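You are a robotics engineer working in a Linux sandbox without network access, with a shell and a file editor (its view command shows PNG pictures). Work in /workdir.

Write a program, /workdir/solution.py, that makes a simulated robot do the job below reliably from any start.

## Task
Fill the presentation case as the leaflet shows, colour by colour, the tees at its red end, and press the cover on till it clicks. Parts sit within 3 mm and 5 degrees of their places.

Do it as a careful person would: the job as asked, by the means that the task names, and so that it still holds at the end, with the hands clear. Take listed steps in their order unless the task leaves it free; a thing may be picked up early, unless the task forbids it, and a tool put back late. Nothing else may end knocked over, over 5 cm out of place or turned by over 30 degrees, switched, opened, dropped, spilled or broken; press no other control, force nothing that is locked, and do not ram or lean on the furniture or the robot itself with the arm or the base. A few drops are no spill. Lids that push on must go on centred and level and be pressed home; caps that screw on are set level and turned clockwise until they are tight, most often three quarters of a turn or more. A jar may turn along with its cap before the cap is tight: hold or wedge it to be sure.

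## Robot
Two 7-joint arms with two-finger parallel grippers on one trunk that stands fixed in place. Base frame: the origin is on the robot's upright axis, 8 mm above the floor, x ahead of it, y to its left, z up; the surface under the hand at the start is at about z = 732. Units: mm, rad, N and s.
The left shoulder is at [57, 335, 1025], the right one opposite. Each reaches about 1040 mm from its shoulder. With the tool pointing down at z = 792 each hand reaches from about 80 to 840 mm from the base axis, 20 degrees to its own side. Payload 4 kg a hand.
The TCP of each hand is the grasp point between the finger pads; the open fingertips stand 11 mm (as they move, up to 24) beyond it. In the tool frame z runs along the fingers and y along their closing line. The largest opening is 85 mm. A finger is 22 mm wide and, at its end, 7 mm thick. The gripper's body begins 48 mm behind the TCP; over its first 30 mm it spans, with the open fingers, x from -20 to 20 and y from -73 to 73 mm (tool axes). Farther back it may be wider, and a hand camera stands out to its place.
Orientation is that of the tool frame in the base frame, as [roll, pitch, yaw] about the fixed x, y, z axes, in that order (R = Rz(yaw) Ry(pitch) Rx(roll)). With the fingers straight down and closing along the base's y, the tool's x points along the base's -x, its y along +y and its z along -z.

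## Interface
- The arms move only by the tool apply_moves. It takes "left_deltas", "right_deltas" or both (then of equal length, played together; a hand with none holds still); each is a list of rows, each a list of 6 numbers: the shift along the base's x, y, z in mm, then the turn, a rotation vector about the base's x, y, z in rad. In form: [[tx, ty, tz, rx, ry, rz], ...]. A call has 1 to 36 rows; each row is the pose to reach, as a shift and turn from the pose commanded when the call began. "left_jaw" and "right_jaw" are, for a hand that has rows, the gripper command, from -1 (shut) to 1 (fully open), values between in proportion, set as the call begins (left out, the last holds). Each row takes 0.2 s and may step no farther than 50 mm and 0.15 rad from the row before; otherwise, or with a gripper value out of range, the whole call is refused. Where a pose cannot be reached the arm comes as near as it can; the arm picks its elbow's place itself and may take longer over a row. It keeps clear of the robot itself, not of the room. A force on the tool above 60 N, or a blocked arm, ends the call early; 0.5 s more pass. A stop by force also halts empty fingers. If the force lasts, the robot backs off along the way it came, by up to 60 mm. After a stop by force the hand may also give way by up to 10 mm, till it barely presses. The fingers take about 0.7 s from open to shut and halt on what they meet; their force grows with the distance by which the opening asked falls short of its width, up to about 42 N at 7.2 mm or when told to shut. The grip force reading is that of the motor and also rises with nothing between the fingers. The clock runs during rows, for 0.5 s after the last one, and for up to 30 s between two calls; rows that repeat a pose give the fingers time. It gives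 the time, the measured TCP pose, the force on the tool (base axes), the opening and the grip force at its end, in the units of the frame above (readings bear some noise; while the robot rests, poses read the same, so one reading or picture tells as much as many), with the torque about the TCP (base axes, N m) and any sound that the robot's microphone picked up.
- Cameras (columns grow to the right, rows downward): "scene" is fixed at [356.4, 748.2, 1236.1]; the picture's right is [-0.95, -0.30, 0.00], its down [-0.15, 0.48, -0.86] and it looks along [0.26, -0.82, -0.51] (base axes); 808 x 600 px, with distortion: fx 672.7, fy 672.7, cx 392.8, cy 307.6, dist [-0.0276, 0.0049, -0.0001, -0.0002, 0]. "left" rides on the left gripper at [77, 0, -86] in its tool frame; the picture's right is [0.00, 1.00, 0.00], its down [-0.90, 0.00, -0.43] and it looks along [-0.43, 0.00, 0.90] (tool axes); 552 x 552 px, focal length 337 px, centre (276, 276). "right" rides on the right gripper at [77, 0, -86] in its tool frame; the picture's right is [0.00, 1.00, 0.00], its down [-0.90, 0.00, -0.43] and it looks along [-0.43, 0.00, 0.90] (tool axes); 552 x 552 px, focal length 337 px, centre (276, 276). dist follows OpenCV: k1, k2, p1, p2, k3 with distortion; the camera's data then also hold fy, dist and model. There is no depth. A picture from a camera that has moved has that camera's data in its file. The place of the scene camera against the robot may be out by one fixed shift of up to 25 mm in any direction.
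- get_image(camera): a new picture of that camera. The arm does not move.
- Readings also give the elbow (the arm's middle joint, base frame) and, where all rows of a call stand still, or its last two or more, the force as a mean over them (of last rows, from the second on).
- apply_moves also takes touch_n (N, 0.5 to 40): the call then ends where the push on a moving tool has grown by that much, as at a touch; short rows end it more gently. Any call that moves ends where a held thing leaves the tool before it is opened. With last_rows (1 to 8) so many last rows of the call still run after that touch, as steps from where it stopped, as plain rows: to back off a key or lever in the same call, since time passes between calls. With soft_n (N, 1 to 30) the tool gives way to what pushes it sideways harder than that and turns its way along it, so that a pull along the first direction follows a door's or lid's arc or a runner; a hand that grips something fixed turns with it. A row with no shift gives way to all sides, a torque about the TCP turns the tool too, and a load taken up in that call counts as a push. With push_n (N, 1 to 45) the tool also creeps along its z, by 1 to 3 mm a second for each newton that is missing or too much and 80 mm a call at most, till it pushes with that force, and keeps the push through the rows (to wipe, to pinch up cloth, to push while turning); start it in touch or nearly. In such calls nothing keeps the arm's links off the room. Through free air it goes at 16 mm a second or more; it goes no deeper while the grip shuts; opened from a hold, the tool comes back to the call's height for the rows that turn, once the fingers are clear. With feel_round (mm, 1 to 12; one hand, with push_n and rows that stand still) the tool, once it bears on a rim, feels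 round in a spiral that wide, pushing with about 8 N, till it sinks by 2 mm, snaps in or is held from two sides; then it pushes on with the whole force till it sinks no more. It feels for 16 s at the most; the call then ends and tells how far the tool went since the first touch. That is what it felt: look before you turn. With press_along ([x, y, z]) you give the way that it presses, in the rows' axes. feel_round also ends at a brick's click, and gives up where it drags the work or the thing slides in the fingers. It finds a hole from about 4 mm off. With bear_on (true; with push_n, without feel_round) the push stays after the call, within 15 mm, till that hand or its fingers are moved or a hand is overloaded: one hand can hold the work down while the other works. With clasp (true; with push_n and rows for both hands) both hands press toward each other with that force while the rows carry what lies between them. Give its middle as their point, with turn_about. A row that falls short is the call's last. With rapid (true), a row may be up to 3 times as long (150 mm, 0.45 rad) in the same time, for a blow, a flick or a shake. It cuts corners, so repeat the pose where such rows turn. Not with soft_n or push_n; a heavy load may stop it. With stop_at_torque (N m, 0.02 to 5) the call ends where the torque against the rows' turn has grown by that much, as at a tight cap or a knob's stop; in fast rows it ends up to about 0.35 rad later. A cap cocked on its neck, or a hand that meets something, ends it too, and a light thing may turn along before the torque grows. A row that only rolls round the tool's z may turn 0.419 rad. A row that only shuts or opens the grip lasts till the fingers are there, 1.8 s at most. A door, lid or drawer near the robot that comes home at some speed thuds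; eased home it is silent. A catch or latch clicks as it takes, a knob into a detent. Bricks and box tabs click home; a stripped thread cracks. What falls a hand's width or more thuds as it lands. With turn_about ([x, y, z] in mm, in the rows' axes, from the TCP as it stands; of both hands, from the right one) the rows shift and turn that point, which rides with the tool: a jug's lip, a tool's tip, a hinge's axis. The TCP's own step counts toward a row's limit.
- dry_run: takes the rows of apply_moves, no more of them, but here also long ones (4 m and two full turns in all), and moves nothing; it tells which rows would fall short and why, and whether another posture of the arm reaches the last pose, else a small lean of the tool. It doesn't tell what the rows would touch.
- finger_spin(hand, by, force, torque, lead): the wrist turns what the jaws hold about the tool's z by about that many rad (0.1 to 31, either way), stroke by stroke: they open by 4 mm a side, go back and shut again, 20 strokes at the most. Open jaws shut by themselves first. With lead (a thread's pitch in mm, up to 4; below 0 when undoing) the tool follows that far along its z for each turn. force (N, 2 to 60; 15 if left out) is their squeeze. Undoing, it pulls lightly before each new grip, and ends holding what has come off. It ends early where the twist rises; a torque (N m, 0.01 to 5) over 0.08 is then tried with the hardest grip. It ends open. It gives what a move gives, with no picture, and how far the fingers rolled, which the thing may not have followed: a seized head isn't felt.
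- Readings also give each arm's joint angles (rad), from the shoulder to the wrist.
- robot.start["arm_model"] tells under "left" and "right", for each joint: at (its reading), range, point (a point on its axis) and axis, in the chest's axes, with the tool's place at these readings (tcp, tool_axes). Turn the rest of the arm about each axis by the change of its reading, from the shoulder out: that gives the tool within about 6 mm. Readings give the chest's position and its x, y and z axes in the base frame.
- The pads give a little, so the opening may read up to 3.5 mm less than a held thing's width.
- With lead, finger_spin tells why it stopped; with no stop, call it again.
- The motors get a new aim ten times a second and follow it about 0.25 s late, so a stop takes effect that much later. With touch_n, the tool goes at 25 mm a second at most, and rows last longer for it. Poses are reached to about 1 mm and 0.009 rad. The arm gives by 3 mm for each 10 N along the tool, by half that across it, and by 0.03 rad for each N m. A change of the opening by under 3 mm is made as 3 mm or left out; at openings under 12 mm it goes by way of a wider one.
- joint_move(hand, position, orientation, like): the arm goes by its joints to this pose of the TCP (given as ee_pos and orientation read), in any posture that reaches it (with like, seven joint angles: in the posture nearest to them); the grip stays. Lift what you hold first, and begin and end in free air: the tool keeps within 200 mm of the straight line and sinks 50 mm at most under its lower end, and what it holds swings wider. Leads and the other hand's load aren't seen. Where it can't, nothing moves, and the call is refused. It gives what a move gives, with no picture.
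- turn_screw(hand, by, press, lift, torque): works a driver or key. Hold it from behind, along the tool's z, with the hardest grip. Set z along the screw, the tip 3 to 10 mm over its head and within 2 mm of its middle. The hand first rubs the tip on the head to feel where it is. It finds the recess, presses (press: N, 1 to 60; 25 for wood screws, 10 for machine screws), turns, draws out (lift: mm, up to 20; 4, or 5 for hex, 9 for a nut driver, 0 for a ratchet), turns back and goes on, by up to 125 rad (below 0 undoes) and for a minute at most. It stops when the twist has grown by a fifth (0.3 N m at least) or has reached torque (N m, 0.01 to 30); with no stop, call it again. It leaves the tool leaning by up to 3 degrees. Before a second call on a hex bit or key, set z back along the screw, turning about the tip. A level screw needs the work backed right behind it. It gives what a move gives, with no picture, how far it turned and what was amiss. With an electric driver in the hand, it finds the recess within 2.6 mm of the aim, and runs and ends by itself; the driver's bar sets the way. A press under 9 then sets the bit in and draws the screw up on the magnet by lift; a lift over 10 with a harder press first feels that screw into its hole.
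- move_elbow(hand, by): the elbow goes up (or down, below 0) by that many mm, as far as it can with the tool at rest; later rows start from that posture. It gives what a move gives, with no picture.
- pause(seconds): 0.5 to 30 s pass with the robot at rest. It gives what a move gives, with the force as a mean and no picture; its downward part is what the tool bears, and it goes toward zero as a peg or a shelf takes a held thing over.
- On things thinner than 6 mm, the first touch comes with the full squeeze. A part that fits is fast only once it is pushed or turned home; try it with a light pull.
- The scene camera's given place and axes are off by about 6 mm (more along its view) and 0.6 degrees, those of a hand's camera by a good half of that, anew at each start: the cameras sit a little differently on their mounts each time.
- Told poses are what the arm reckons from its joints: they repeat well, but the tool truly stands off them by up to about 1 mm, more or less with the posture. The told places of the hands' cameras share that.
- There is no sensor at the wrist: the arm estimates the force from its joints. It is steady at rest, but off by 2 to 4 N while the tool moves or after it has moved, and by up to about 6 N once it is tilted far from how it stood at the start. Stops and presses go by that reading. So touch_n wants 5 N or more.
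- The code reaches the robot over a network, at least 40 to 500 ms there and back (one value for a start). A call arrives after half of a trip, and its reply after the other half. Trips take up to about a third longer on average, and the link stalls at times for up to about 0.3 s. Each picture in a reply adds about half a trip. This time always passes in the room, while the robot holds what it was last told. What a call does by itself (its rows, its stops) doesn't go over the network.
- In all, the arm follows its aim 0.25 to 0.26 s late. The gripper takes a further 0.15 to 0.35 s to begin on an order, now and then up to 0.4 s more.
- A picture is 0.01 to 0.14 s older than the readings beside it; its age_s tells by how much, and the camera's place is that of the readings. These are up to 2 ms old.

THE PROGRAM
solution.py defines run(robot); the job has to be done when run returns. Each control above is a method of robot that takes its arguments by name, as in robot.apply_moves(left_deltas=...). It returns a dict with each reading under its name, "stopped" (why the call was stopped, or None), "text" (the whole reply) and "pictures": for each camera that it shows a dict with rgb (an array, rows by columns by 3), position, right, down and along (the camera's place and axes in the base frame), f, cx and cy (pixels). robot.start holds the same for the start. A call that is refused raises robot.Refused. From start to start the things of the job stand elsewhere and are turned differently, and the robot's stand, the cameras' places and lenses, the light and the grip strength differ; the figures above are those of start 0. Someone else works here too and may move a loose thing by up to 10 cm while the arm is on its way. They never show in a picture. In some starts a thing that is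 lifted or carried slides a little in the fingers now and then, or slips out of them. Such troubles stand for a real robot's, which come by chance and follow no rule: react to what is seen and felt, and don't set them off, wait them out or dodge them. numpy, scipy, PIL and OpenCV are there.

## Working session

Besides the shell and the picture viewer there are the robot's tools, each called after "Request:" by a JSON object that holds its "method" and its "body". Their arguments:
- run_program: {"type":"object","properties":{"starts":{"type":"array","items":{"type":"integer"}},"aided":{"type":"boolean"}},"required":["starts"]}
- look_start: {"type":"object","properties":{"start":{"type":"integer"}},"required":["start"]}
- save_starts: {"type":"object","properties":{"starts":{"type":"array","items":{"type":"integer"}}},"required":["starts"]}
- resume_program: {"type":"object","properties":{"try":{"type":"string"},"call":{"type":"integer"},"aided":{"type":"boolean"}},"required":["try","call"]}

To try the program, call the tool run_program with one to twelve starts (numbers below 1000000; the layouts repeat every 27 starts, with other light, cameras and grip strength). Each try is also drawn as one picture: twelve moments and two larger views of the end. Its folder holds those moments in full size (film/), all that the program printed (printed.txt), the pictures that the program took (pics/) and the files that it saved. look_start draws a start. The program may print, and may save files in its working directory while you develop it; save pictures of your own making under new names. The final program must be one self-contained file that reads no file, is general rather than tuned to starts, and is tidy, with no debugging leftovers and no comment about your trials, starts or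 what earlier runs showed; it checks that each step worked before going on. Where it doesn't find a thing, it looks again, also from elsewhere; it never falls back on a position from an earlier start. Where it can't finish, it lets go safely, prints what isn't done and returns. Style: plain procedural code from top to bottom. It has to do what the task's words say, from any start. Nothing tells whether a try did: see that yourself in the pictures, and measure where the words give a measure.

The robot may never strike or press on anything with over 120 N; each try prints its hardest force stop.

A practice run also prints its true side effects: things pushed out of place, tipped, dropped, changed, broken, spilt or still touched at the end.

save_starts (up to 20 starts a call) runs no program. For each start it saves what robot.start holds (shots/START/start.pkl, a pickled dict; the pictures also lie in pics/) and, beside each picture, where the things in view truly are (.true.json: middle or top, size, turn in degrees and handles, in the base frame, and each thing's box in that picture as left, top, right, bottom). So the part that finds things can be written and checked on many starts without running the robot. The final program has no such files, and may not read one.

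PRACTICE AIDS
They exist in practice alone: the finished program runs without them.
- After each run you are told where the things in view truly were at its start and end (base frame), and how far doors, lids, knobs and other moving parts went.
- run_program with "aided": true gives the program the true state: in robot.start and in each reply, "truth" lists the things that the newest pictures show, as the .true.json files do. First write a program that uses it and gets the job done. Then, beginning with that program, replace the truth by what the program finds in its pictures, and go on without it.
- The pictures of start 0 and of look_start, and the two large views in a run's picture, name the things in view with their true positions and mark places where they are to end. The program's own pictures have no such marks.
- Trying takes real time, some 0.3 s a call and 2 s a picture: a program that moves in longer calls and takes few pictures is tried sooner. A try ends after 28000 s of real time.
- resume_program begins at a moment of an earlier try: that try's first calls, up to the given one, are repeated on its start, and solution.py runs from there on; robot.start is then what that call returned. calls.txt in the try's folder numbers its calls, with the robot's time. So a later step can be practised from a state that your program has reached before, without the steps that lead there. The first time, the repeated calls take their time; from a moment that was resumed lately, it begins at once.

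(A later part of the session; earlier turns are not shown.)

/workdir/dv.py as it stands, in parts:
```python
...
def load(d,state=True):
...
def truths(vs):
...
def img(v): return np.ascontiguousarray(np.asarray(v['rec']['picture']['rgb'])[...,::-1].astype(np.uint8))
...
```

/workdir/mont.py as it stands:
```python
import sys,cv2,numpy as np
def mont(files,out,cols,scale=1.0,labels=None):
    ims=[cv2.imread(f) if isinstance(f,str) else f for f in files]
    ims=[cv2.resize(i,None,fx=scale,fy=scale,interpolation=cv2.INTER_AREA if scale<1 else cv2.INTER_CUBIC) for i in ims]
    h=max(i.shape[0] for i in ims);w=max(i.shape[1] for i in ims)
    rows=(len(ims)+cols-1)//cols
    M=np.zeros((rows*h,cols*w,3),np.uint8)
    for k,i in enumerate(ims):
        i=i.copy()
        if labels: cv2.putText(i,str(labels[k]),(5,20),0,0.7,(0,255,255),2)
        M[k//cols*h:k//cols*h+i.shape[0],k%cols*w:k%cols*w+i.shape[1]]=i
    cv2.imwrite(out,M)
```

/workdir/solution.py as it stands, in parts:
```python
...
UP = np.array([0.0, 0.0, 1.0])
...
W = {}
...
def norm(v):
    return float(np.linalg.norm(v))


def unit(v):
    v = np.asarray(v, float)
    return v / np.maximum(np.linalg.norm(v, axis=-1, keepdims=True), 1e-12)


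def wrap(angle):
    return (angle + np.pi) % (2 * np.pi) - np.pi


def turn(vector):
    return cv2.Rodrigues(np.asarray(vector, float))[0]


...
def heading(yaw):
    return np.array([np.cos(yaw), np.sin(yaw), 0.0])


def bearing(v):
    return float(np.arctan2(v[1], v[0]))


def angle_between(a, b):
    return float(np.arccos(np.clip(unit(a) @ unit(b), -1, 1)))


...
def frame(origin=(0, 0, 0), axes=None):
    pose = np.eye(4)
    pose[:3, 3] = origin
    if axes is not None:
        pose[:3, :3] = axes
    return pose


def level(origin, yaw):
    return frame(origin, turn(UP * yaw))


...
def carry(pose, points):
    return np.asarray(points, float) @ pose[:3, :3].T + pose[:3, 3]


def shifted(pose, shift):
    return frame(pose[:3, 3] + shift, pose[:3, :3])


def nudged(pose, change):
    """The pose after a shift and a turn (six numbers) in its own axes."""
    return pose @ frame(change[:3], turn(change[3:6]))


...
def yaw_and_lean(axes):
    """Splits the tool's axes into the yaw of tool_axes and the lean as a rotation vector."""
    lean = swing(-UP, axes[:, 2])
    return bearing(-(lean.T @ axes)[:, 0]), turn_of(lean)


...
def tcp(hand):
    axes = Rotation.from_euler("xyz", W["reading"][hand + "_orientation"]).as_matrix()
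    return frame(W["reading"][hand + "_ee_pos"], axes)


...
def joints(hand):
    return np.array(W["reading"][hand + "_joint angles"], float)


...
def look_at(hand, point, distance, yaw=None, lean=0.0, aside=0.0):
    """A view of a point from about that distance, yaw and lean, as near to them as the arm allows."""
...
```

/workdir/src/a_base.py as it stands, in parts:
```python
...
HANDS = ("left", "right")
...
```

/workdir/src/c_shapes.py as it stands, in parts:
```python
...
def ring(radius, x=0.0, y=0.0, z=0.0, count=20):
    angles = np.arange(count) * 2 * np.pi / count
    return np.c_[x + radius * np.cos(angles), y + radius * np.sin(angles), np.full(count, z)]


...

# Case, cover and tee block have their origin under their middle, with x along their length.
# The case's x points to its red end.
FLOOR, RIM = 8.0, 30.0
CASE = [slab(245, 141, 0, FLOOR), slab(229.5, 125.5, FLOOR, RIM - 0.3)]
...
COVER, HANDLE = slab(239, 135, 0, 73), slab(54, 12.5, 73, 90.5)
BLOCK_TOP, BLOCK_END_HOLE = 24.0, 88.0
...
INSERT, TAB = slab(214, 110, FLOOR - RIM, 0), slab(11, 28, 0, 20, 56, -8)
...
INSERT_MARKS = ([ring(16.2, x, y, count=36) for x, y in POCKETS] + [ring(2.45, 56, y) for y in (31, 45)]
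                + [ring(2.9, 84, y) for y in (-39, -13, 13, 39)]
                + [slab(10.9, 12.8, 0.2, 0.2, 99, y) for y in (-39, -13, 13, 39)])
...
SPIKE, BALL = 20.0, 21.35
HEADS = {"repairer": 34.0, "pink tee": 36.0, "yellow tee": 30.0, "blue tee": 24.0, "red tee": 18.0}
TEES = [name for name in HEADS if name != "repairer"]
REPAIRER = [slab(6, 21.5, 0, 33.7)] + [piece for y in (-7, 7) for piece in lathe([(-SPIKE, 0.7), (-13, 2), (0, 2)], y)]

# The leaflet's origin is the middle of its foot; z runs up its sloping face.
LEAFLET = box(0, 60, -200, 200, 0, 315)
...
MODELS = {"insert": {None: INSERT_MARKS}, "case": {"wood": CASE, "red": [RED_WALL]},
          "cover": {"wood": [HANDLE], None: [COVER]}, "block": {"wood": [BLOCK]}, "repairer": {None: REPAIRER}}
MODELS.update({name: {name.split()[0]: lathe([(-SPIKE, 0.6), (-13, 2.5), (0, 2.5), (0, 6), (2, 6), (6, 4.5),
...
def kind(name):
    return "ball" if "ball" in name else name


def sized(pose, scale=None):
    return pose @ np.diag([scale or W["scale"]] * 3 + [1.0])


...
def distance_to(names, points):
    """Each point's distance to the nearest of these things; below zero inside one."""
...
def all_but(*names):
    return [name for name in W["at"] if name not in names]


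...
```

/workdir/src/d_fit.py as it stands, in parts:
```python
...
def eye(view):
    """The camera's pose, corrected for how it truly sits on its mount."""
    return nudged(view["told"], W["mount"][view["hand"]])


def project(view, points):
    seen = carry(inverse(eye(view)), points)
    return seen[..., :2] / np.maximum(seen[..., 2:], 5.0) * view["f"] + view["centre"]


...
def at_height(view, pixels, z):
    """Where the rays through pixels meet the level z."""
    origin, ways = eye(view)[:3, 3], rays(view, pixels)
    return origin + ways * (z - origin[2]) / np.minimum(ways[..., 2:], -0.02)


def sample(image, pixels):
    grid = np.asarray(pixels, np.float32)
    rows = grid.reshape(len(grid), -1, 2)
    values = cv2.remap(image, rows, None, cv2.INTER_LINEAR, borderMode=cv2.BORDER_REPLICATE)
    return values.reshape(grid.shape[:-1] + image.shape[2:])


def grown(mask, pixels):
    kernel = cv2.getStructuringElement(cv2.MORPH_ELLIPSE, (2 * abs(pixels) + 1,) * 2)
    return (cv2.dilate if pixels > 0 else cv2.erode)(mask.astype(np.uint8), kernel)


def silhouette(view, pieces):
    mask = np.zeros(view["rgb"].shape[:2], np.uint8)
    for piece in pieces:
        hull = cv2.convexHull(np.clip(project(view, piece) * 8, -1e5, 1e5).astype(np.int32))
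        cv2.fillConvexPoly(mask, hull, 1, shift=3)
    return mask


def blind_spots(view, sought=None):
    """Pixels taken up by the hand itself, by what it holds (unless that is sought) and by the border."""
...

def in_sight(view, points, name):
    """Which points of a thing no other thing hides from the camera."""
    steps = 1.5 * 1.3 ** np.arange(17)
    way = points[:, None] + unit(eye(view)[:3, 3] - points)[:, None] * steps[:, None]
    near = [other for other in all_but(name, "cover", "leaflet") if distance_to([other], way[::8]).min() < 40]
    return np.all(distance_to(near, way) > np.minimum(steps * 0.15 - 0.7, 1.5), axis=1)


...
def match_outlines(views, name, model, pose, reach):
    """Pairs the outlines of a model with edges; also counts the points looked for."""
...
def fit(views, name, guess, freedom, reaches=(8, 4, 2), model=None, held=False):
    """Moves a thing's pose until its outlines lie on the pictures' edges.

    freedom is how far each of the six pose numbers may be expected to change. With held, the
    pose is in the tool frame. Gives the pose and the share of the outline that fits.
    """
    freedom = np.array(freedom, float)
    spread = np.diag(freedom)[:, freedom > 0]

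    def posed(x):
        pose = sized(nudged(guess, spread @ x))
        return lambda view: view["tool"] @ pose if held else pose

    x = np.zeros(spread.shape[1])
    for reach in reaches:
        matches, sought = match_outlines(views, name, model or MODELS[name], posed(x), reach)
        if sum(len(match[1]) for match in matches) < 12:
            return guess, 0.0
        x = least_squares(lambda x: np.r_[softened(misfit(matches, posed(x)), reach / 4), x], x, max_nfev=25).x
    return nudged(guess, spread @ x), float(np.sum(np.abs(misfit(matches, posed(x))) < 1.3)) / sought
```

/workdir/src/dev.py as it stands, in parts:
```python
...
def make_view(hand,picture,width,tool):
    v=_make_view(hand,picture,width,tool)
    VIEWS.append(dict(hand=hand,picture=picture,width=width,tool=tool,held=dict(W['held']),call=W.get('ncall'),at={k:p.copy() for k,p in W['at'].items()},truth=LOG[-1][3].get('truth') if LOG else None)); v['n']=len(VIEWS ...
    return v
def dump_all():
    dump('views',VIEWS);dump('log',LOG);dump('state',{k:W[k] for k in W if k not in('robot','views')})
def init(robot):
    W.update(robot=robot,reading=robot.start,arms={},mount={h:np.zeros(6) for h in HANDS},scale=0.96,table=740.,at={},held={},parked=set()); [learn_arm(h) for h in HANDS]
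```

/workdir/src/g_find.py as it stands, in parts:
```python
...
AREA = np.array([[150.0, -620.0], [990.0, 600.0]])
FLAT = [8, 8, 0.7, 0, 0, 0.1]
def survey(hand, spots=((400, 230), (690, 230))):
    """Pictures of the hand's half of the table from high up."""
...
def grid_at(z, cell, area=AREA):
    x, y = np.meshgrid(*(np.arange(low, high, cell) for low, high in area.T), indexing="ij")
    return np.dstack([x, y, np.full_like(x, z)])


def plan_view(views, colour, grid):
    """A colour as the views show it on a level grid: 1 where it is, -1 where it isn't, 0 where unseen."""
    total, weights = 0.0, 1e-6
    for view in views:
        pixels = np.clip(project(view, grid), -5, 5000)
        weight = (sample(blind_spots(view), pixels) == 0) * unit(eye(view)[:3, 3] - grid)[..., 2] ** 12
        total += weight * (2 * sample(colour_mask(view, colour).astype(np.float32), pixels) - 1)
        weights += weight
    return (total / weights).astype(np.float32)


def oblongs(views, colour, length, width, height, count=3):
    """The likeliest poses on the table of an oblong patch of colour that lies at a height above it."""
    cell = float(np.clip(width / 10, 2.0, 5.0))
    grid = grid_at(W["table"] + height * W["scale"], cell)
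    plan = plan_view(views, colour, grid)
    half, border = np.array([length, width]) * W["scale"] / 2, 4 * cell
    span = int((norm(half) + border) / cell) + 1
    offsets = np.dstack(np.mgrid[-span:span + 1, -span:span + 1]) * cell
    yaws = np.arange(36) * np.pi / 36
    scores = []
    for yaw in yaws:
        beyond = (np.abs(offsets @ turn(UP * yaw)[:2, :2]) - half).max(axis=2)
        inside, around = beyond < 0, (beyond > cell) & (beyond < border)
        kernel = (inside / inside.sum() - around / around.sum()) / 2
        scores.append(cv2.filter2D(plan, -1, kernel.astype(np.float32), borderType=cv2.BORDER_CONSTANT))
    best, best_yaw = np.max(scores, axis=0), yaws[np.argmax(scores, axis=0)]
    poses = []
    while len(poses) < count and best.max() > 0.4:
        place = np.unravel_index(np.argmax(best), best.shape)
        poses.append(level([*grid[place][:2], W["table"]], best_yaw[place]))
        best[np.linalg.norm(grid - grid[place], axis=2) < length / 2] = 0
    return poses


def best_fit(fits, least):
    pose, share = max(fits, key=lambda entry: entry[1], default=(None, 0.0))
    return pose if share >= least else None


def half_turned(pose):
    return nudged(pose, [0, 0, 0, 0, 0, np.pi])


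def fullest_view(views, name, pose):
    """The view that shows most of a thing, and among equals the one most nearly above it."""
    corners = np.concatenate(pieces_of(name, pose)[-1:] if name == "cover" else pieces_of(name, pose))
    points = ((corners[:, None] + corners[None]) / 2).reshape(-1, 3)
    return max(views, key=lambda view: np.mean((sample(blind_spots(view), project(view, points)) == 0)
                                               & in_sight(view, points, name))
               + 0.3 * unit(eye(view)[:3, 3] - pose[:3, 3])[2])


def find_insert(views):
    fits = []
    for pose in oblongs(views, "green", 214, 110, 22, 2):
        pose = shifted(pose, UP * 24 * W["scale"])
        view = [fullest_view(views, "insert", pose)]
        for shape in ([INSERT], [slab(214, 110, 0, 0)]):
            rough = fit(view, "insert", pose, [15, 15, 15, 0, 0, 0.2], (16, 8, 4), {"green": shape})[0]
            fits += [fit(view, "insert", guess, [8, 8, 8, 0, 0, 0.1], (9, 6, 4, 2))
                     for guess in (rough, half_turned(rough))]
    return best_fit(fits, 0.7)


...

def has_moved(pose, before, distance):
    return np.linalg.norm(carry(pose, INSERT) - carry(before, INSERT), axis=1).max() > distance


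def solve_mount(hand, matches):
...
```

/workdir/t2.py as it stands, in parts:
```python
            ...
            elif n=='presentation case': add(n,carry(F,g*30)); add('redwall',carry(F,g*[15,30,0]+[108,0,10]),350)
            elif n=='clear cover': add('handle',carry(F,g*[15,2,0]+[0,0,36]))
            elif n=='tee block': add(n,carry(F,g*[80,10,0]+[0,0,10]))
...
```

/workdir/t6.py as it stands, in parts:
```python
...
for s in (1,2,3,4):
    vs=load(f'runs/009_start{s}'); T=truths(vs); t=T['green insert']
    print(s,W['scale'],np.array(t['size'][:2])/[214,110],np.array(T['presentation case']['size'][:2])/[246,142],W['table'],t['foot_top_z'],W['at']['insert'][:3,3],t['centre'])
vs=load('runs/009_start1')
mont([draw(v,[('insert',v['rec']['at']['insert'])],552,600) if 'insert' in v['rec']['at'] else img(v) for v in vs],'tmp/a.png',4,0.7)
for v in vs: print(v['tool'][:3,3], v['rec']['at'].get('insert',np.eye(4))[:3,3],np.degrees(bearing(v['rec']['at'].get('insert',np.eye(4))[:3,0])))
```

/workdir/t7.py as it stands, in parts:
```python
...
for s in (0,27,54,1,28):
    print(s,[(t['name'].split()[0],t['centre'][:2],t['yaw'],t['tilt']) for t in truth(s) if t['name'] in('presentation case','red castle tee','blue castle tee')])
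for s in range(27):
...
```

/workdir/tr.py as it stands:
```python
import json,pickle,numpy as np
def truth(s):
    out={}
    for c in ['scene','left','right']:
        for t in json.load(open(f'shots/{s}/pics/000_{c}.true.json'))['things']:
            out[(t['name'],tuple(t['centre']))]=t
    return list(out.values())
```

```bash
cd /workdir && python3 - <<'EOF'
import re
p='src/c_shapes.py'; s=open(p).read()
s=s.replace('''# The leaflet's origin''','''GLOBE = np.concatenate([ring(BALL * np.cos(a), z=BALL * np.sin(a), count=int(36 * np.cos(a)) + 3)
                        for a in np.linspace(-1.5, 1.5, 19)])

# The leaflet's origin''')
s=s.replace('''"repairer": {None: REPAIRER}}''','''"repairer": {None: REPAIRER},
          "ball": {None: [GLOBE]}}''')
open(p,'w').write(s)
p='src/d_fit.py'; s=open(p).read()
s=s.replace('model or MODELS[name]','model or MODELS[kind(name)]')
open(p,'w').write(s)
EOF
cat > src/e_colour.py <<'EOF'


# ------------------------------------------------------------------ colours

# name: middle hue and spread in degrees, least saturation, least brightness
HUES = {"green": (153, 34, 0.35, 0.08), "blue": (219, 15, 0.62, 0.17), "red": (358, 16, 0.5, 0.15),
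        "pink": (326, 30, 0.22, 0.3), "yellow": (58, 19, 0.45, 0.25), "orange": (19, 16, 0.42, 0.45)}


def learn_table_colour(views):
    """The table fills most of a survey; its colour tells the camera's cast and brightness."""
    grid = grid_at(W["table"], 10.0, np.array([[350.0, -450.0], [800.0, 450.0]]))
    colours = [sample(view["rgb"], project(view, grid))[unhidden(view, grid)] for view in views]
    W["table colour"][views[0]["hand"]] = np.median(np.concatenate(colours), axis=0)


def has_hue(hsv, colour):
    middle, spread, least_saturation, least_value = HUES[colour]
    return ((np.abs((hsv[..., 0] - middle + 180) % 360 - 180) < spread)
            & (hsv[..., 1] > least_saturation) & (hsv[..., 2] > least_value))


def colour_mask(view, colour):
    if colour not in view["masks"]:
        hsv = cv2.cvtColor(view["rgb"] / 255, cv2.COLOR_RGB2HSV)
        table = W["table colour"][view["hand"]]
        red, green, blue = cv2.split(view["rgb"])
        if colour == "wood":
            mask = (red > np.clip(1.25 * table[0] / table[2], 0.95, 1.3) * blue + 2) & (red > 0.92 * green)
        elif colour == "white":
            mask = (hsv[..., 1] < 0.25) & (red > 1.15 * table[0])
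        elif colour == "table":
            ratio = np.log((view["rgb"] + 1) / table)
            mask = (np.ptp(ratio, axis=2) < 0.14) & (np.abs(ratio[..., 1] + 0.2) < 0.5)
        else:
            mask = has_hue(hsv, colour)
        view["masks"][colour] = mask.astype(np.uint8)
    return view["masks"][colour]
EOF
python3 - <<'EOF'
p='/workdir/src/d_fit.py'; s=open(p).read()
s=s.replace('''def in_sight(''','''def unhidden(view, points, sought=None):
    return sample(blind_spots(view, sought), np.clip(project(view, points), -5, 5000)) == 0


def in_sight(''')
open(p,'w').write(s)
p='/workdir/src/g_find.py'; s=open(p).read()
a=s.index('def find_insert'); b=s.index('def has_moved')
s=s[:a]+'''def fit_insert(views, guess):
    """Fits the insert by its green bulk and then by its holes; the coloured squares tell its ends apart."""
    loose = 0.7 if W["mount"][views[0]["hand"]].any() else 12.0
    rough = fit(views, "insert", guess, [15, 15, loose, 0, 0, 0.2], (20, 10, 5), {"green": [INSERT, TAB]})[0]
    fits = [fit(views, "insert", start, [6, 6, loose, 0, 0, 0.1], (8, 5, 3, 2)) for start in (guess, rough)]
    pose, share = max(fits, key=lambda entry: entry[1])
    squares = carry(sized(pose), np.mean(INSERT_MARKS[-4:], axis=1))
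    green = [sample(colour_mask(view, "green"), project(view, squares)) & unhidden(view, squares) for view in views]
    return pose, share * (np.mean(green) < 0.45)


def find_insert(views):
    fits = []
    for pose in oblongs(views, "green", 214, 110, 22, 2):
        for rise in (RIM - FLOOR, RIM):
            guess = shifted(pose, UP * rise * W["scale"])
            view = fullest_view(views, "insert", guess)
            fits += [fit_insert([view], guess), fit_insert([view], half_turned(guess))]
    return best_fit(fits, 0.7)


def find_case(views):
    fits = []
    for guess in oblongs(views, "wood", 245, 141, 15, 2):
        view = fullest_view(views, "case", guess)
        rough = fit([view], "case", guess, FLAT, (12, 6, 3), {"wood": CASE})[0]
        wall = np.linspace([111.5, -55, RIM], [111.5, 55, RIM], 20)

        def redness(pose):
            points = carry(sized(pose), wall)
            colours = np.concatenate([sample(v["rgb"], project(v, points))[unhidden(v, points)] for v in views])
            return np.median(colours[:, 0] / (colours[:, 1] + 5)) if len(colours) else 2.0

        fits.append(fit([view], "case", max(rough, half_turned(rough), key=redness), FLAT, (4, 2)))
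    return best_fit(fits, 0.6)


def find_block(views):
    return best_fit([fit([fullest_view(views, "block", guess)], "block", guess, FLAT, (12, 6, 3, 2))
                     for guess in oblongs(views, "wood", 225, 48, 18)], 0.6)


def find_cover(views):
    fits = []
    for guess in oblongs(views, "wood", 54, 15, 85, 5):
        view = [fullest_view(views, "cover", guess)]
        rough, share = fit(view, "cover", guess, [8, 8, 0.7, 0, 0, 0.2], (8, 4, 2), {"wood": [HANDLE]})
        if share > 0.7:
            fits.append(fit(view, "cover", rough, [2, 2, 0.7, 0, 0, 0.03], (6, 4, 2)))
    return best_fit(fits, 0.6)


def find_leaflet(views):
    """The leaflet's pose, from the edge of its paper that faces the robot."""
    grid = grid_at(W["table"], 5.0, np.array([[500.0, -500.0], [1100.0, 700.0]]))
    paper = (plan_view(views, "white", grid) > 0) & (distance_to(all_but("leaflet"), grid + UP * 20) > 25)
    outlines = cv2.findContours(grown(grown(grown(paper, 1), -4), 3), cv2.RETR_EXTERNAL, cv2.CHAIN_APPROX_SIMPLE)[0]
    outlines = [points for points in outlines if cv2.contourArea(points) > 300]
    if not outlines:
        return None
    cells = cv2.approxPolyDP(cv2.convexHull(max(outlines, key=cv2.contourArea)), 3, True)[:, 0]
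    corners = grid[cells[:, 1], cells[:, 0]]
    a, b = max(zip(corners, np.roll(corners, -1, axis=0)),
               key=lambda ends: norm(ends[1] - ends[0]) * unit(ends[1] - ends[0])[1] ** 5)
    return level((a + b) / 2, bearing(b - a) - np.pi / 2)


def ball_colour(view, centre):
    """The colour that fills a ball's disc in the picture, or None."""
    disc = (silhouette(view, [centre + GLOBE * 0.7]) > 0) & (blind_spots(view, "ball") == 0)
    if disc.sum() < 30:
        return None
    pixels = view["rgb"][disc]
    middle = np.median(pixels, axis=0)
    hsv = cv2.cvtColor(middle[None, None] / 255, cv2.COLOR_RGB2HSV)[0, 0]
    table = W["table colour"][view["hand"]]
    if np.mean(np.linalg.norm(unit(pixels) - unit(middle), axis=1) < 0.1) < 0.6 or middle[0] < table[0]:
        return None
    return next((colour for colour in ("yellow", "orange", "pink") if has_hue(hsv, colour)),
                "white" if hsv[1] < 0.3 else None)


def find_balls(views):
    """The colour and pose of each ball, found as round edges of a ball's size."""
    cell = 2.0
    grid = grid_at(W["table"] + 28 * W["scale"], cell)
    x, y = np.mgrid[-14:15, -14:15] * cell
    band = (np.abs(np.hypot(x, y) - BALL * W["scale"] * 1.03) < 2.2) / np.maximum(x * x + y * y, 1)
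    kernels = [(band * form / np.count_nonzero(band)).astype(np.float32) for form in (x * x - y * y, 2 * x * y)]
    fits = []
    for view in views:
        plan = sample(view["rgb"], np.clip(project(view, grid), -5, 5000))
        along, across = np.gradient(plan, axis=(0, 1))
        weight = unhidden(view, grid) / (np.sum(along ** 2 + across ** 2, axis=2) + 60)
        forms = (np.sum(along ** 2 - across ** 2, axis=2), np.sum(2 * along * across, axis=2))
        score = sum(cv2.filter2D(form * weight, -1, kernel) for form, kernel in zip(forms, kernels))
        while score.max() > 0.42:
            centre = grid[np.unravel_index(np.argmax(score), score.shape)]
            score[np.abs(grid - centre).max(axis=2) < BALL] = 0
            pose, share = fit([view], "ball", frame(centre), [8, 8, 8, 0, 0, 0], (4, 3, 2))
            colour = ball_colour(view, pose[:3, 3])
            if colour and share > 0.75 and 12 < pose[2, 3] - W["table"] < 60:
                fits.append((share + unit(eye(view)[:3, 3] - centre)[2], colour, pose))
    balls = []
    for _, colour, pose in sorted(fits, key=lambda entry: -entry[0]):
        if all(norm((pose - other)[:3, 3]) > 1.5 * BALL for _, other in balls):
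            balls.append((colour, pose))
    return balls


def lying(origin, yaw):
    """The pose of a tee on its side, with its head toward yaw."""
    return frame(origin, turn(UP * yaw) @ turn([0, np.pi / 2, 0]))


def block_holes():
    if "block" not in W["at"]:
        return []
    return [nudged(W["at"]["block"], np.array([x, 0, BLOCK_TOP, 0, 0, 0]) * W["scale"])
            for x in np.linspace(-BLOCK_END_HOLE, BLOCK_END_HOLE, 5)]


def is_upright(pose):
    return pose[2, 2] > 0.7


def fit_tee(views, name, guess):
    """Fits a standing or lying tee; the share also counts how well it covers its patch of colour."""
    freedom = [3, 3, 0.7, 0.03, 0.03, 0] if is_upright(guess) else [0.5, 5, 5, 0.2, 0, 0]
    pose, share = fit(views, name, guess, freedom, (8, 4, 2))
    (colour, shape), = MODELS[name].items()
    view = views[0]
    inside = silhouette(view, [carry(sized(pose), piece) for piece in shape[2 * is_upright(pose):]])
    near = grown(inside, int(np.sqrt(inside.sum()) / 3)) > blind_spots(view, name)
    patch = colour_mask(view, colour)
    return pose, share * np.sum(inside & patch & near) / max(np.sum((inside | patch) & near), 1)


def find_tee(views, name):
    fits = []
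    for view in views:
        patches = colour_mask(view, name.split()[0]) > blind_spots(view)
        count, labels, stats, middles = cv2.connectedComponentsWithStats(grown(grown(patches, 1), -1))
        for label in range(1, count):
            spot = at_height(view, middles[label], W["table"] + 6 * W["scale"])
            way = eye(view)[:3, 3] - spot
            area = stats[label, cv2.CC_STAT_AREA] * (way @ eye(view)[:3, 2] / view["f"]) ** 2
            if not 70 < area < 900 or unit(way)[2] < 0.7 or not np.all((AREA[0] < spot[:2]) & (spot[:2] < AREA[1])):
                continue
            guesses = [hole for hole in block_holes()
                       if angle_between(way, eye(view)[:3, 3] - carry(hole, [0, 0, HEADS[name] / 2])) < 10 / norm(way)]
            if not guesses and distance_to(all_but(name, "leaflet"), spot) > 0:
                points = at_height(view, np.argwhere(labels == label)[:, ::-1], spot[2])
                yaw = bearing(np.linalg.svd(points - spot, full_matrices=False)[2][0])
                guesses = [lying(spot - heading(to) * (HEADS[name] / 2 - 4), to) for to in (yaw, yaw + np.pi)]
            fits += [fit_tee([view], name, guess) for guess in guesses]
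    return best_fit(fits, 0.5)


def calibrate(hand):
    """Finds how the hand's camera sits on its mount, and the insert's pose and size, from seven views."""
    spin = W["arms"][hand]["sense"][6] * np.sign(joints(hand)[6])
    yaw = yaw_and_lean(tcp(hand)[:3, :3])[0]
    matches = []
    for distance, turned, lean, aside in ((170, 0, 0, -70), (130, 0, 0, 80), (80, 0.7, 0.35, 0), (110, 1.4, -0.4, 0),
                                          (110, 1.5, 0, 65), (110, 2.3, 0, -65), (70, 2.3, 0.2, 0)):
        view = look_at(hand, carry(W["at"]["insert"], [15, 0, 0]), distance, yaw + spin * turned, lean, aside)
        pose, share = fit_insert([view], W["at"]["insert"])
        pose = pose if share > 0.8 else find_insert([view])
        if pose is None or (matches and has_moved(pose, W["at"]["insert"], 20)):
            raise RuntimeError("the insert is not where it was")
        W["at"]["insert"] = pose
        pose = sized(fit([view], "insert", pose, [8, 8, 8, 0.05, 0.05, 0.05], (4, 3, 2))[0])
        matches += match_outlines([view], "insert", MODELS["insert"], lambda _: pose, 2)[0]
    solve_mount(hand, matches)


'''+s[b:]
s=s.replace('''        pixels = np.clip(project(view, grid), -5, 5000)
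        weight = (sample(blind_spots(view), pixels) == 0) * unit(eye(view)[:3, 3] - grid)[..., 2] ** 12
''','''        pixels = np.clip(project(view, grid), -5, 5000)
        weight = unhidden(view, grid) * unit(eye(view)[:3, 3] - grid)[..., 2] ** 12
''')
s=s.replace('''np.mean((sample(blind_spots(view), project(view, points)) == 0)
                                               & in_sight(view, points, name))''','''np.mean(unhidden(view, points) & in_sight(view, points, name))''')
open(p,'w').write(s)
p='/workdir/src/dev.py'; s=open(p).read()
s=s.replace("parked=set());","parked=set()); W['table colour']={};")
open(p,'w').write(s)
EOF
cat > src/x4.py <<'EOF'
def run(robot):
    init(robot)
    try:
        views=[]
        for h in ('right','left'):
            views+=survey(h); learn_table_colour(views[-2:])
        W['at']['insert']=find_insert(views)
        calibrate('left')
        print(W['scale'],W['table'],W['at']['insert'][:3,3],W['mount']['left']*[1,1,1,1e3,1e3,1e3])
    finally: dump_all()
EOF
cat > b.sh <<'EOF'
cd /workdir; cat src/[a-p]_*.py src/dev.py src/$1.py > solution.py; python3 -m py_compile solution.py
EOF
sh b.sh x4
cat > t8.py <<'EOF'
from dv import *
from tr import truth
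import sys
NM={'case':'presentation case','cover':'clear cover','block':'tee block','insert':'green insert'}
ims=[]
for d in sys.argv[1:]:
    vs=load(d); T=truths(vs); W['table colour']={}; learn_table_colour(vs[:2]); learn_table_colour(vs[2:4])
    W['table']=T['green insert']['foot_top_z'][0]; W['scale']=T['presentation case']['size'][0]/246
    for v in vs[4:11]: print(round(fit_insert([v],v['rec']['at']['insert'])[1],2),end=' ')
    vs=vs[:4]; o=[]
    for n,f in (('case',find_case),('block',find_block),('cover',find_cover)):
        t=time.time(); P=f(vs); t=time.time()-t
        if P is None: o.append((n,None)); continue
        W['at'][n]=P; tt=T.get(NM[n])
        if tt: o.append((n,(P[:2,3]-tt['centre'][:2]).round(0).tolist(),round(float((np.degrees(bearing(P[:3,0]))-tt['yaw']+90)%(360 if n=='case' else 180)-90)),round(t,1)))
    t=time.time(); B=find_balls(vs); t=time.time()-t
    for k,(c,P) in enumerate(B):
        W['at']['%s ball %d'%(c,k)]=P
        tt=min((x for x in T.values() if 'lake' in x['name']),key=lambda x:norm(P[:3,3]-x['centre'])); o.append((c[0]+tt['name'][0],round(norm(P[:3,3]-tt['centre']))))
    o.append(round(t,1))
    L=find_leaflet(vs)
    if L is not None: W['at']['leaflet']=L; o.append(('leaf',L[:2,3].round().tolist(),round(np.degrees(bearing(L[:3,0])))))
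    for n in TEES:
        t=time.time(); P=find_tee(vs,n); t=time.time()-t
        if P is None: o.append((n,None)); continue
        W['at'][n]=P; tt=T[n.replace('tee','castle tee')]
        o.append((n[0],round(norm(carry(sized(P),[0,0,(HEADS[n]-20)/2])-tt['centre'])),None if is_upright(P) else round(float(np.degrees(wrap(bearing(P[:3,2])-np.radians(tt['yaw']))))),round(t,1)))
    print(d,o)
    for v in (vs[1],vs[3]):
        im=img(v)
        if L is not None:
            cv2.polylines(im,[project(v,carry(L,[[0,-200,0],[0,200,0]])).astype(np.int32)],False,(0,255,0),2)
        ims.append(im)
mont(ims,'tmp/a.png',8 if len(ims)>8 else 4,0.35 if len(ims)>8 else 0.5)
EOF
python3 t8.py runs/009_start*
```

```text
1.0 1.0 0.99 runs/009_start1 [('case', [1.0, 1.0], 0, 0.3), ('block', [1.0, 0.0], 1, 0.2), ('cover', [1.0, 1.0], 0, 0.7), ('oo', 6), ('yy', 5), ('ww', 5), ('ww', 5), ('oo', 4), ('pp', 6), 0.6, ('leaf', [855.0, -222.0], 41), ('p', 2, None, 0.4), ('y', 2, None, 0.2), ('b', 2, -90, 0.2), ('r', 1, -90, 0.3)]
1.0 1.0 0.99 1.0 1.0 1.0 0.95 runs/009_start2 [('case', [-1.0, 0.0], 0, 0.2), ('block', [-2.0, 1.0], 0, 0.2), ('cover', [-3.0, -0.0], 0, 0.7), ('ww', 1), ('pp', 1), ('oo', 1), ('ww', 1), ('oo', 10), 0.8, ('leaf', [855.0, 125.0], -9), ('p', 3, None, 0.4), ('y', 2, None, 0.2), ('b', 2, -90, 0.2), ('r', 2, -90, 0.2)]
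1.0 1.0 0.98 1.0 1.0 1.0 1.0 runs/009_start3 [('case', [-1.0, 8.0], 0, 0.3), ('block', [1.0, 7.0], 0, 0.2), ('cover', [-2.0, 4.0], 1, 0.7), ('ww', 1), ('oo', 2), ('pp', 1), ('ww', 2), ('yy', 2), ('oo', 11), 0.6, ('leaf', [838.0, 158.0], 9), ('p', 5, None, 0.3), ('y', 4, None, 0.2), ('b', 9, -90, 0.3), ('r', 6, -90, 0.2)]
1.0 1.0 1.0 1.0 1.0 1.0 0.96 runs/009_start4 [('case', [2.0, -3.0], 1, 0.3), ('block', [-158.0, 218.0], -23, 0.2), ('cover', [3.0, -1.0], 0, 0.7), ('oo', 1), ('ww', 1), ('yy', 1), ('ww', 1), ('pp', 1), ('oo', 8), 0.7, ('leaf', [875.0, -285.0], 0), ('pink tee', None), ('yellow tee', None), ('b', 2, -90, 0.3), ('red tee', None)]
```

View /workdir/tmp/a.png

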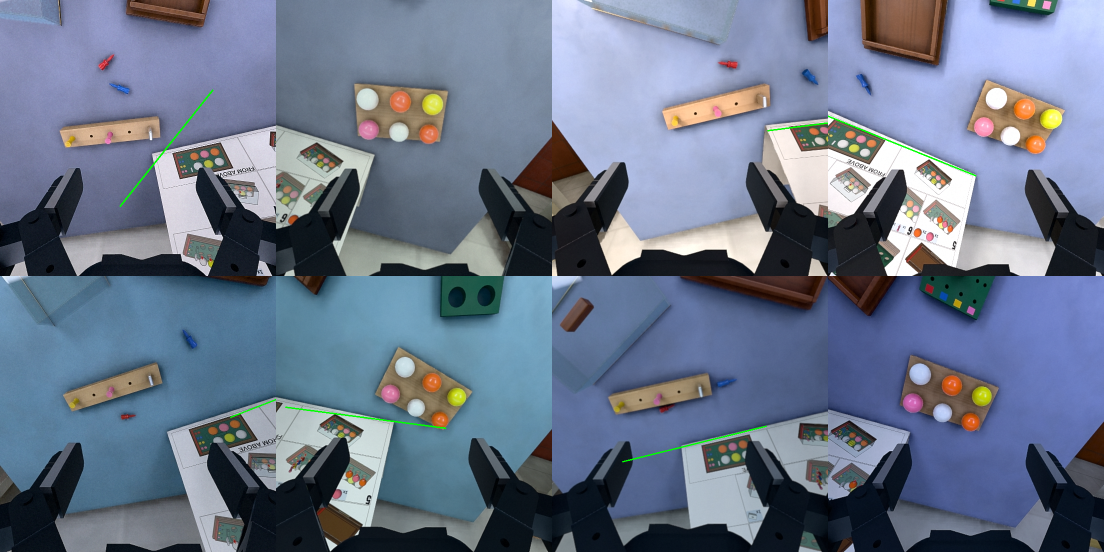

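```bash
cd /workdir && python3 - <<'EOF'
p='/workdir/src/g_find.py'; s=open(p).read()
a=s.index('def oblongs'); b=s.index('def best_fit')
s=s[:a]+'''def oblongs(views, name, colour, length, width, height, count=3):
    """The likeliest poses on the table of an oblong patch of colour that lies at a height above it."""
    cell = float(np.clip(width / 10, 2.0, 5.0))
    grid = grid_at(W["table"] + height * W["scale"], cell)
    plan = plan_view(views, colour, grid)
    half, border = np.array([length, width]) * W["scale"] / 2, 4 * cell
    span = int((norm(half) + 2 * border) / cell) + 1
    offsets = np.dstack(np.mgrid[-span:span + 1, -span:span + 1]) * cell
    yaws = np.arange(36) * np.pi / 36
    scores = []
    for yaw in yaws:
        local = offsets @ turn(UP * yaw)[:2, :2]
        beyond = (np.abs(local) - half).max(axis=2)
        inside, around = beyond < 0, (beyond > cell) & (beyond < border)
        if name == "leaflet":
            # Its paper goes on behind the foot; the free ends tell it from a wall.
            ends = (np.abs(np.abs(local[..., 0]) - half[0] - 2 * border) < border / 2) & (np.abs(local[..., 1]) < half[1])
            around = (around & (local[..., 1] < -half[1])) + 4 * ends
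        kernel = (inside / inside.sum() - around / around.sum()) / 2
        scores.append(cv2.filter2D(plan, -1, kernel.astype(np.float32), borderType=cv2.BORDER_CONSTANT))
    grid[..., 2] = W["table"]
    best = np.max(scores, axis=0) * (distance_to(all_but(name), grid + UP * 15) > 5)
    best_yaw = yaws[np.argmax(scores, axis=0)]
    poses = []
    while len(poses) < count and best.max() > 0.4:
        place = np.unravel_index(np.argmax(best), best.shape)
        poses.append(level(grid[place], best_yaw[place]))
        best[np.linalg.norm(grid - grid[place], axis=2) < length / 2] = 0
    return poses


'''+s[b:]
s=s.replace('oblongs(views, "green"','oblongs(views, "insert", "green"').replace('oblongs(views, "wood", 245','oblongs(views, "case", "wood", 245').replace('oblongs(views, "wood", 225','oblongs(views, "block", "wood", 225').replace('oblongs(views, "wood", 54','oblongs(views, "cover", "wood", 54')
a=s.index('def find_leaflet'); b=s.index('def ball_colour')
s=s[:a]+'''def find_leaflet(views):
    feet = oblongs(views, "leaflet", "white", 410, 40, 0, 1)
    return nudged(feet[0], [0, -20, 0, 0, 0, np.pi / 2]) if feet else None


'''+s[b:]
s=s.replace('[8, 8, 8, 0, 0, 0], (4, 3, 2))','[8, 8, 1, 0, 0, 0], (4, 3, 2))')
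s=s.replace('yaws = np.arange(36) * np.pi / 36','yaws = -np.arange(36) * np.pi / 36')
open(p,'w').write(s)
EOF
sh b.sh x4; python3 t8.py runs/009_start*; cat > t9.py <<'EOF'
from dv import *
vs=load('runs/009_start2'); W['table colour']={}; learn_table_colour(vs[:2]); learn_table_colour(vs[2:4]); print(W['table colour'])
for v in vs[2:4]:
    c=np.array([675,418,771.]); P,sh=fit([v],'ball',frame(c),[8,8,1,0,0,0],(4,3,2)); print(sh,ball_colour(v,c))
    disc = (silhouette(v, [c + GLOBE * 0.7]) > 0); px=v['rgb'][disc]; m=np.median(px,0); print(m,np.percentile(np.linalg.norm(unit(px)-unit(m),axis=1),[30,60,80]),cv2.cvtColor(m[None,None]/255,cv2.COLOR_RGB2HSV))
EOF
python3 t9.py
```

```text
1.0 1.0 0.99 runs/009_start1 [('case', [1.0, 1.0], 0, 0.3), ('block', [1.0, 0.0], 1, 0.3), ('cover', [1.0, 1.0], 0, 0.8), ('oo', 5), ('yy', 5), ('ww', 5), ('ww', 5), ('oo', 4), ('pp', 4), 0.6, ('leaf', [842.0, -26.0], -5), ('p', 2, None, 0.4), ('y', 2, None, 0.2), ('b', 2, -90, 0.2), ('r', 1, -90, 0.3)]
1.0 1.0 0.99 1.0 1.0 1.0 0.95 runs/009_start2 [('case', [-1.0, 0.0], 0, 0.2), ('block', [-2.0, 1.0], 0, 0.2), ('cover', [-3.0, -0.0], 0, 0.7), ('ww', 0), ('pp', 1), ('oo', 0), ('ww', 0), 0.8, ('leaf', [846.0, 127.0], -10), ('p', 3, None, 0.4), ('y', 2, None, 0.2), ('b', 2, -90, 0.2), ('r', 2, -90, 0.2)]
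1.0 1.0 0.98 1.0 1.0 1.0 1.0 runs/009_start3 [('case', [-1.0, 8.0], 0, 0.3), ('block', [1.0, 7.0], 0, 0.3), ('cover', [-2.0, 4.0], 1, 0.8), ('ww', 1), ('oo', 1), ('pp', 1), ('ww', 1), ('yy', 1), ('oo', 1), 0.6, ('leaf', [842.0, 10.0], 5), ('p', 5, None, 0.3), ('y', 4, None, 0.1), ('b', 9, -90, 0.2), ('r', 6, -90, 0.2)]
1.0 1.0 1.0 1.0 1.0 1.0 0.96 runs/009_start4 [('case', [2.0, -3.0], 1, 0.3), ('block', [2.0, -2.0], 1, 0.2), ('cover', [3.0, -1.0], 0, 0.7), ('oo', 1), ('ww', 0), ('yy', 1), ('ww', 0), ('pp', 1), ('oo', 1), 0.7, ('leaf', [870.0, -96.0], 0), ('p', 2, None, 0.4), ('y', 2, None, 0.2), ('b', 2, -90, 0.3), ('red tee', None)]
{'right': array([170.81, 181.94, 211.76], dtype=float32), 'left': array([156.02, 160.51, 202.3 ], dtype=float32)}
1.0 yellow
[253.3  254.2   93.96] [0.03 0.08 0.14] [[[60.34  0.63  1.  ]]]
1.0 None
[254.06 254.42  85.31] [0.05 0.12 0.16] [[[60.13  0.66  1.  ]]]
```

```bash
cd /workdir && cat > t9.py <<'EOF'
from dv import *
from tr import truth
import os
R={}
for s in sorted(map(int,os.listdir('shots'))):
    st=pickle.load(open(f'shots/{s}/start.pkl','rb')); init(types.SimpleNamespace(start=st))
    for h in HANDS:
        v=make_view(h,st['pictures'][h],85,tcp(h))
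        try: learn_table_colour([v])
        except Exception: continue
        for t in truth(s):
            if 'lake' in t['name']:
                c=np.array(t['centre'])
                if not unhidden(v,c+GLOBE).all() or unit(eye(v)[:3,3]-c)[2]<0.65: continue
                disc = (silhouette(v, [c + GLOBE * 0.6]) > 0); px=v['rgb'][disc]; m=np.median(px,0); hs=cv2.cvtColor(m[None,None]/255,cv2.COLOR_RGB2HSV)[0,0]
                R.setdefault(t['name'],[]).append([(hs[0]+90)%360-90,hs[1],hs[2],m[0]/W['table colour'][h][0],np.percentile(np.linalg.norm(unit(px)-unit(m),axis=1),60)])
for k,x in R.items(): print(k,len(x)); print(np.nanpercentile(x,[0,5,50,95,100],axis=0).T)
EOF
python3 t9.py 2>/dev/null
```

```text
white lake ball 51
[[-89.94 -21.06 174.77 237.59 247.18]
 [  0.     0.01   0.06   0.12   0.25]
 [  0.66   0.71   0.92   1.     1.  ]
 [  1.37   1.49   1.83   2.16   2.29]
 [  0.     0.     0.01   0.02   0.03]]
yellow lake ball 19
[[56.12 56.43 62.3  68.64 70.05]
 [ 0.46  0.47  0.73  0.92  0.94]
 [ 0.68  0.74  0.88  1.    1.  ]
 [ 1.42  1.51  1.82  2.14  2.21]
 [ 0.03  0.04  0.06  0.1   0.1 ]]
orange lake ball 43
[[10.75 14.7  19.72 24.79 27.53]
 [ 0.47  0.5   0.74  0.89  0.97]
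 [ 0.71  0.77  0.87  0.99  1.  ]
 [ 1.42  1.53  1.86  2.28  2.4 ]
 [ 0.03  0.04  0.08  0.12  0.14]]
pink lake ball 28
[[-44.58 -38.29 -23.09 -12.61  -8.12]
 [  0.31   0.33   0.44   0.52   0.55]
 [  0.69   0.72   0.86   0.99   1.  ]
 [  1.4    1.56   1.84   2.17   2.24]
 [  0.02   0.02   0.03   0.04   0.05]]
```

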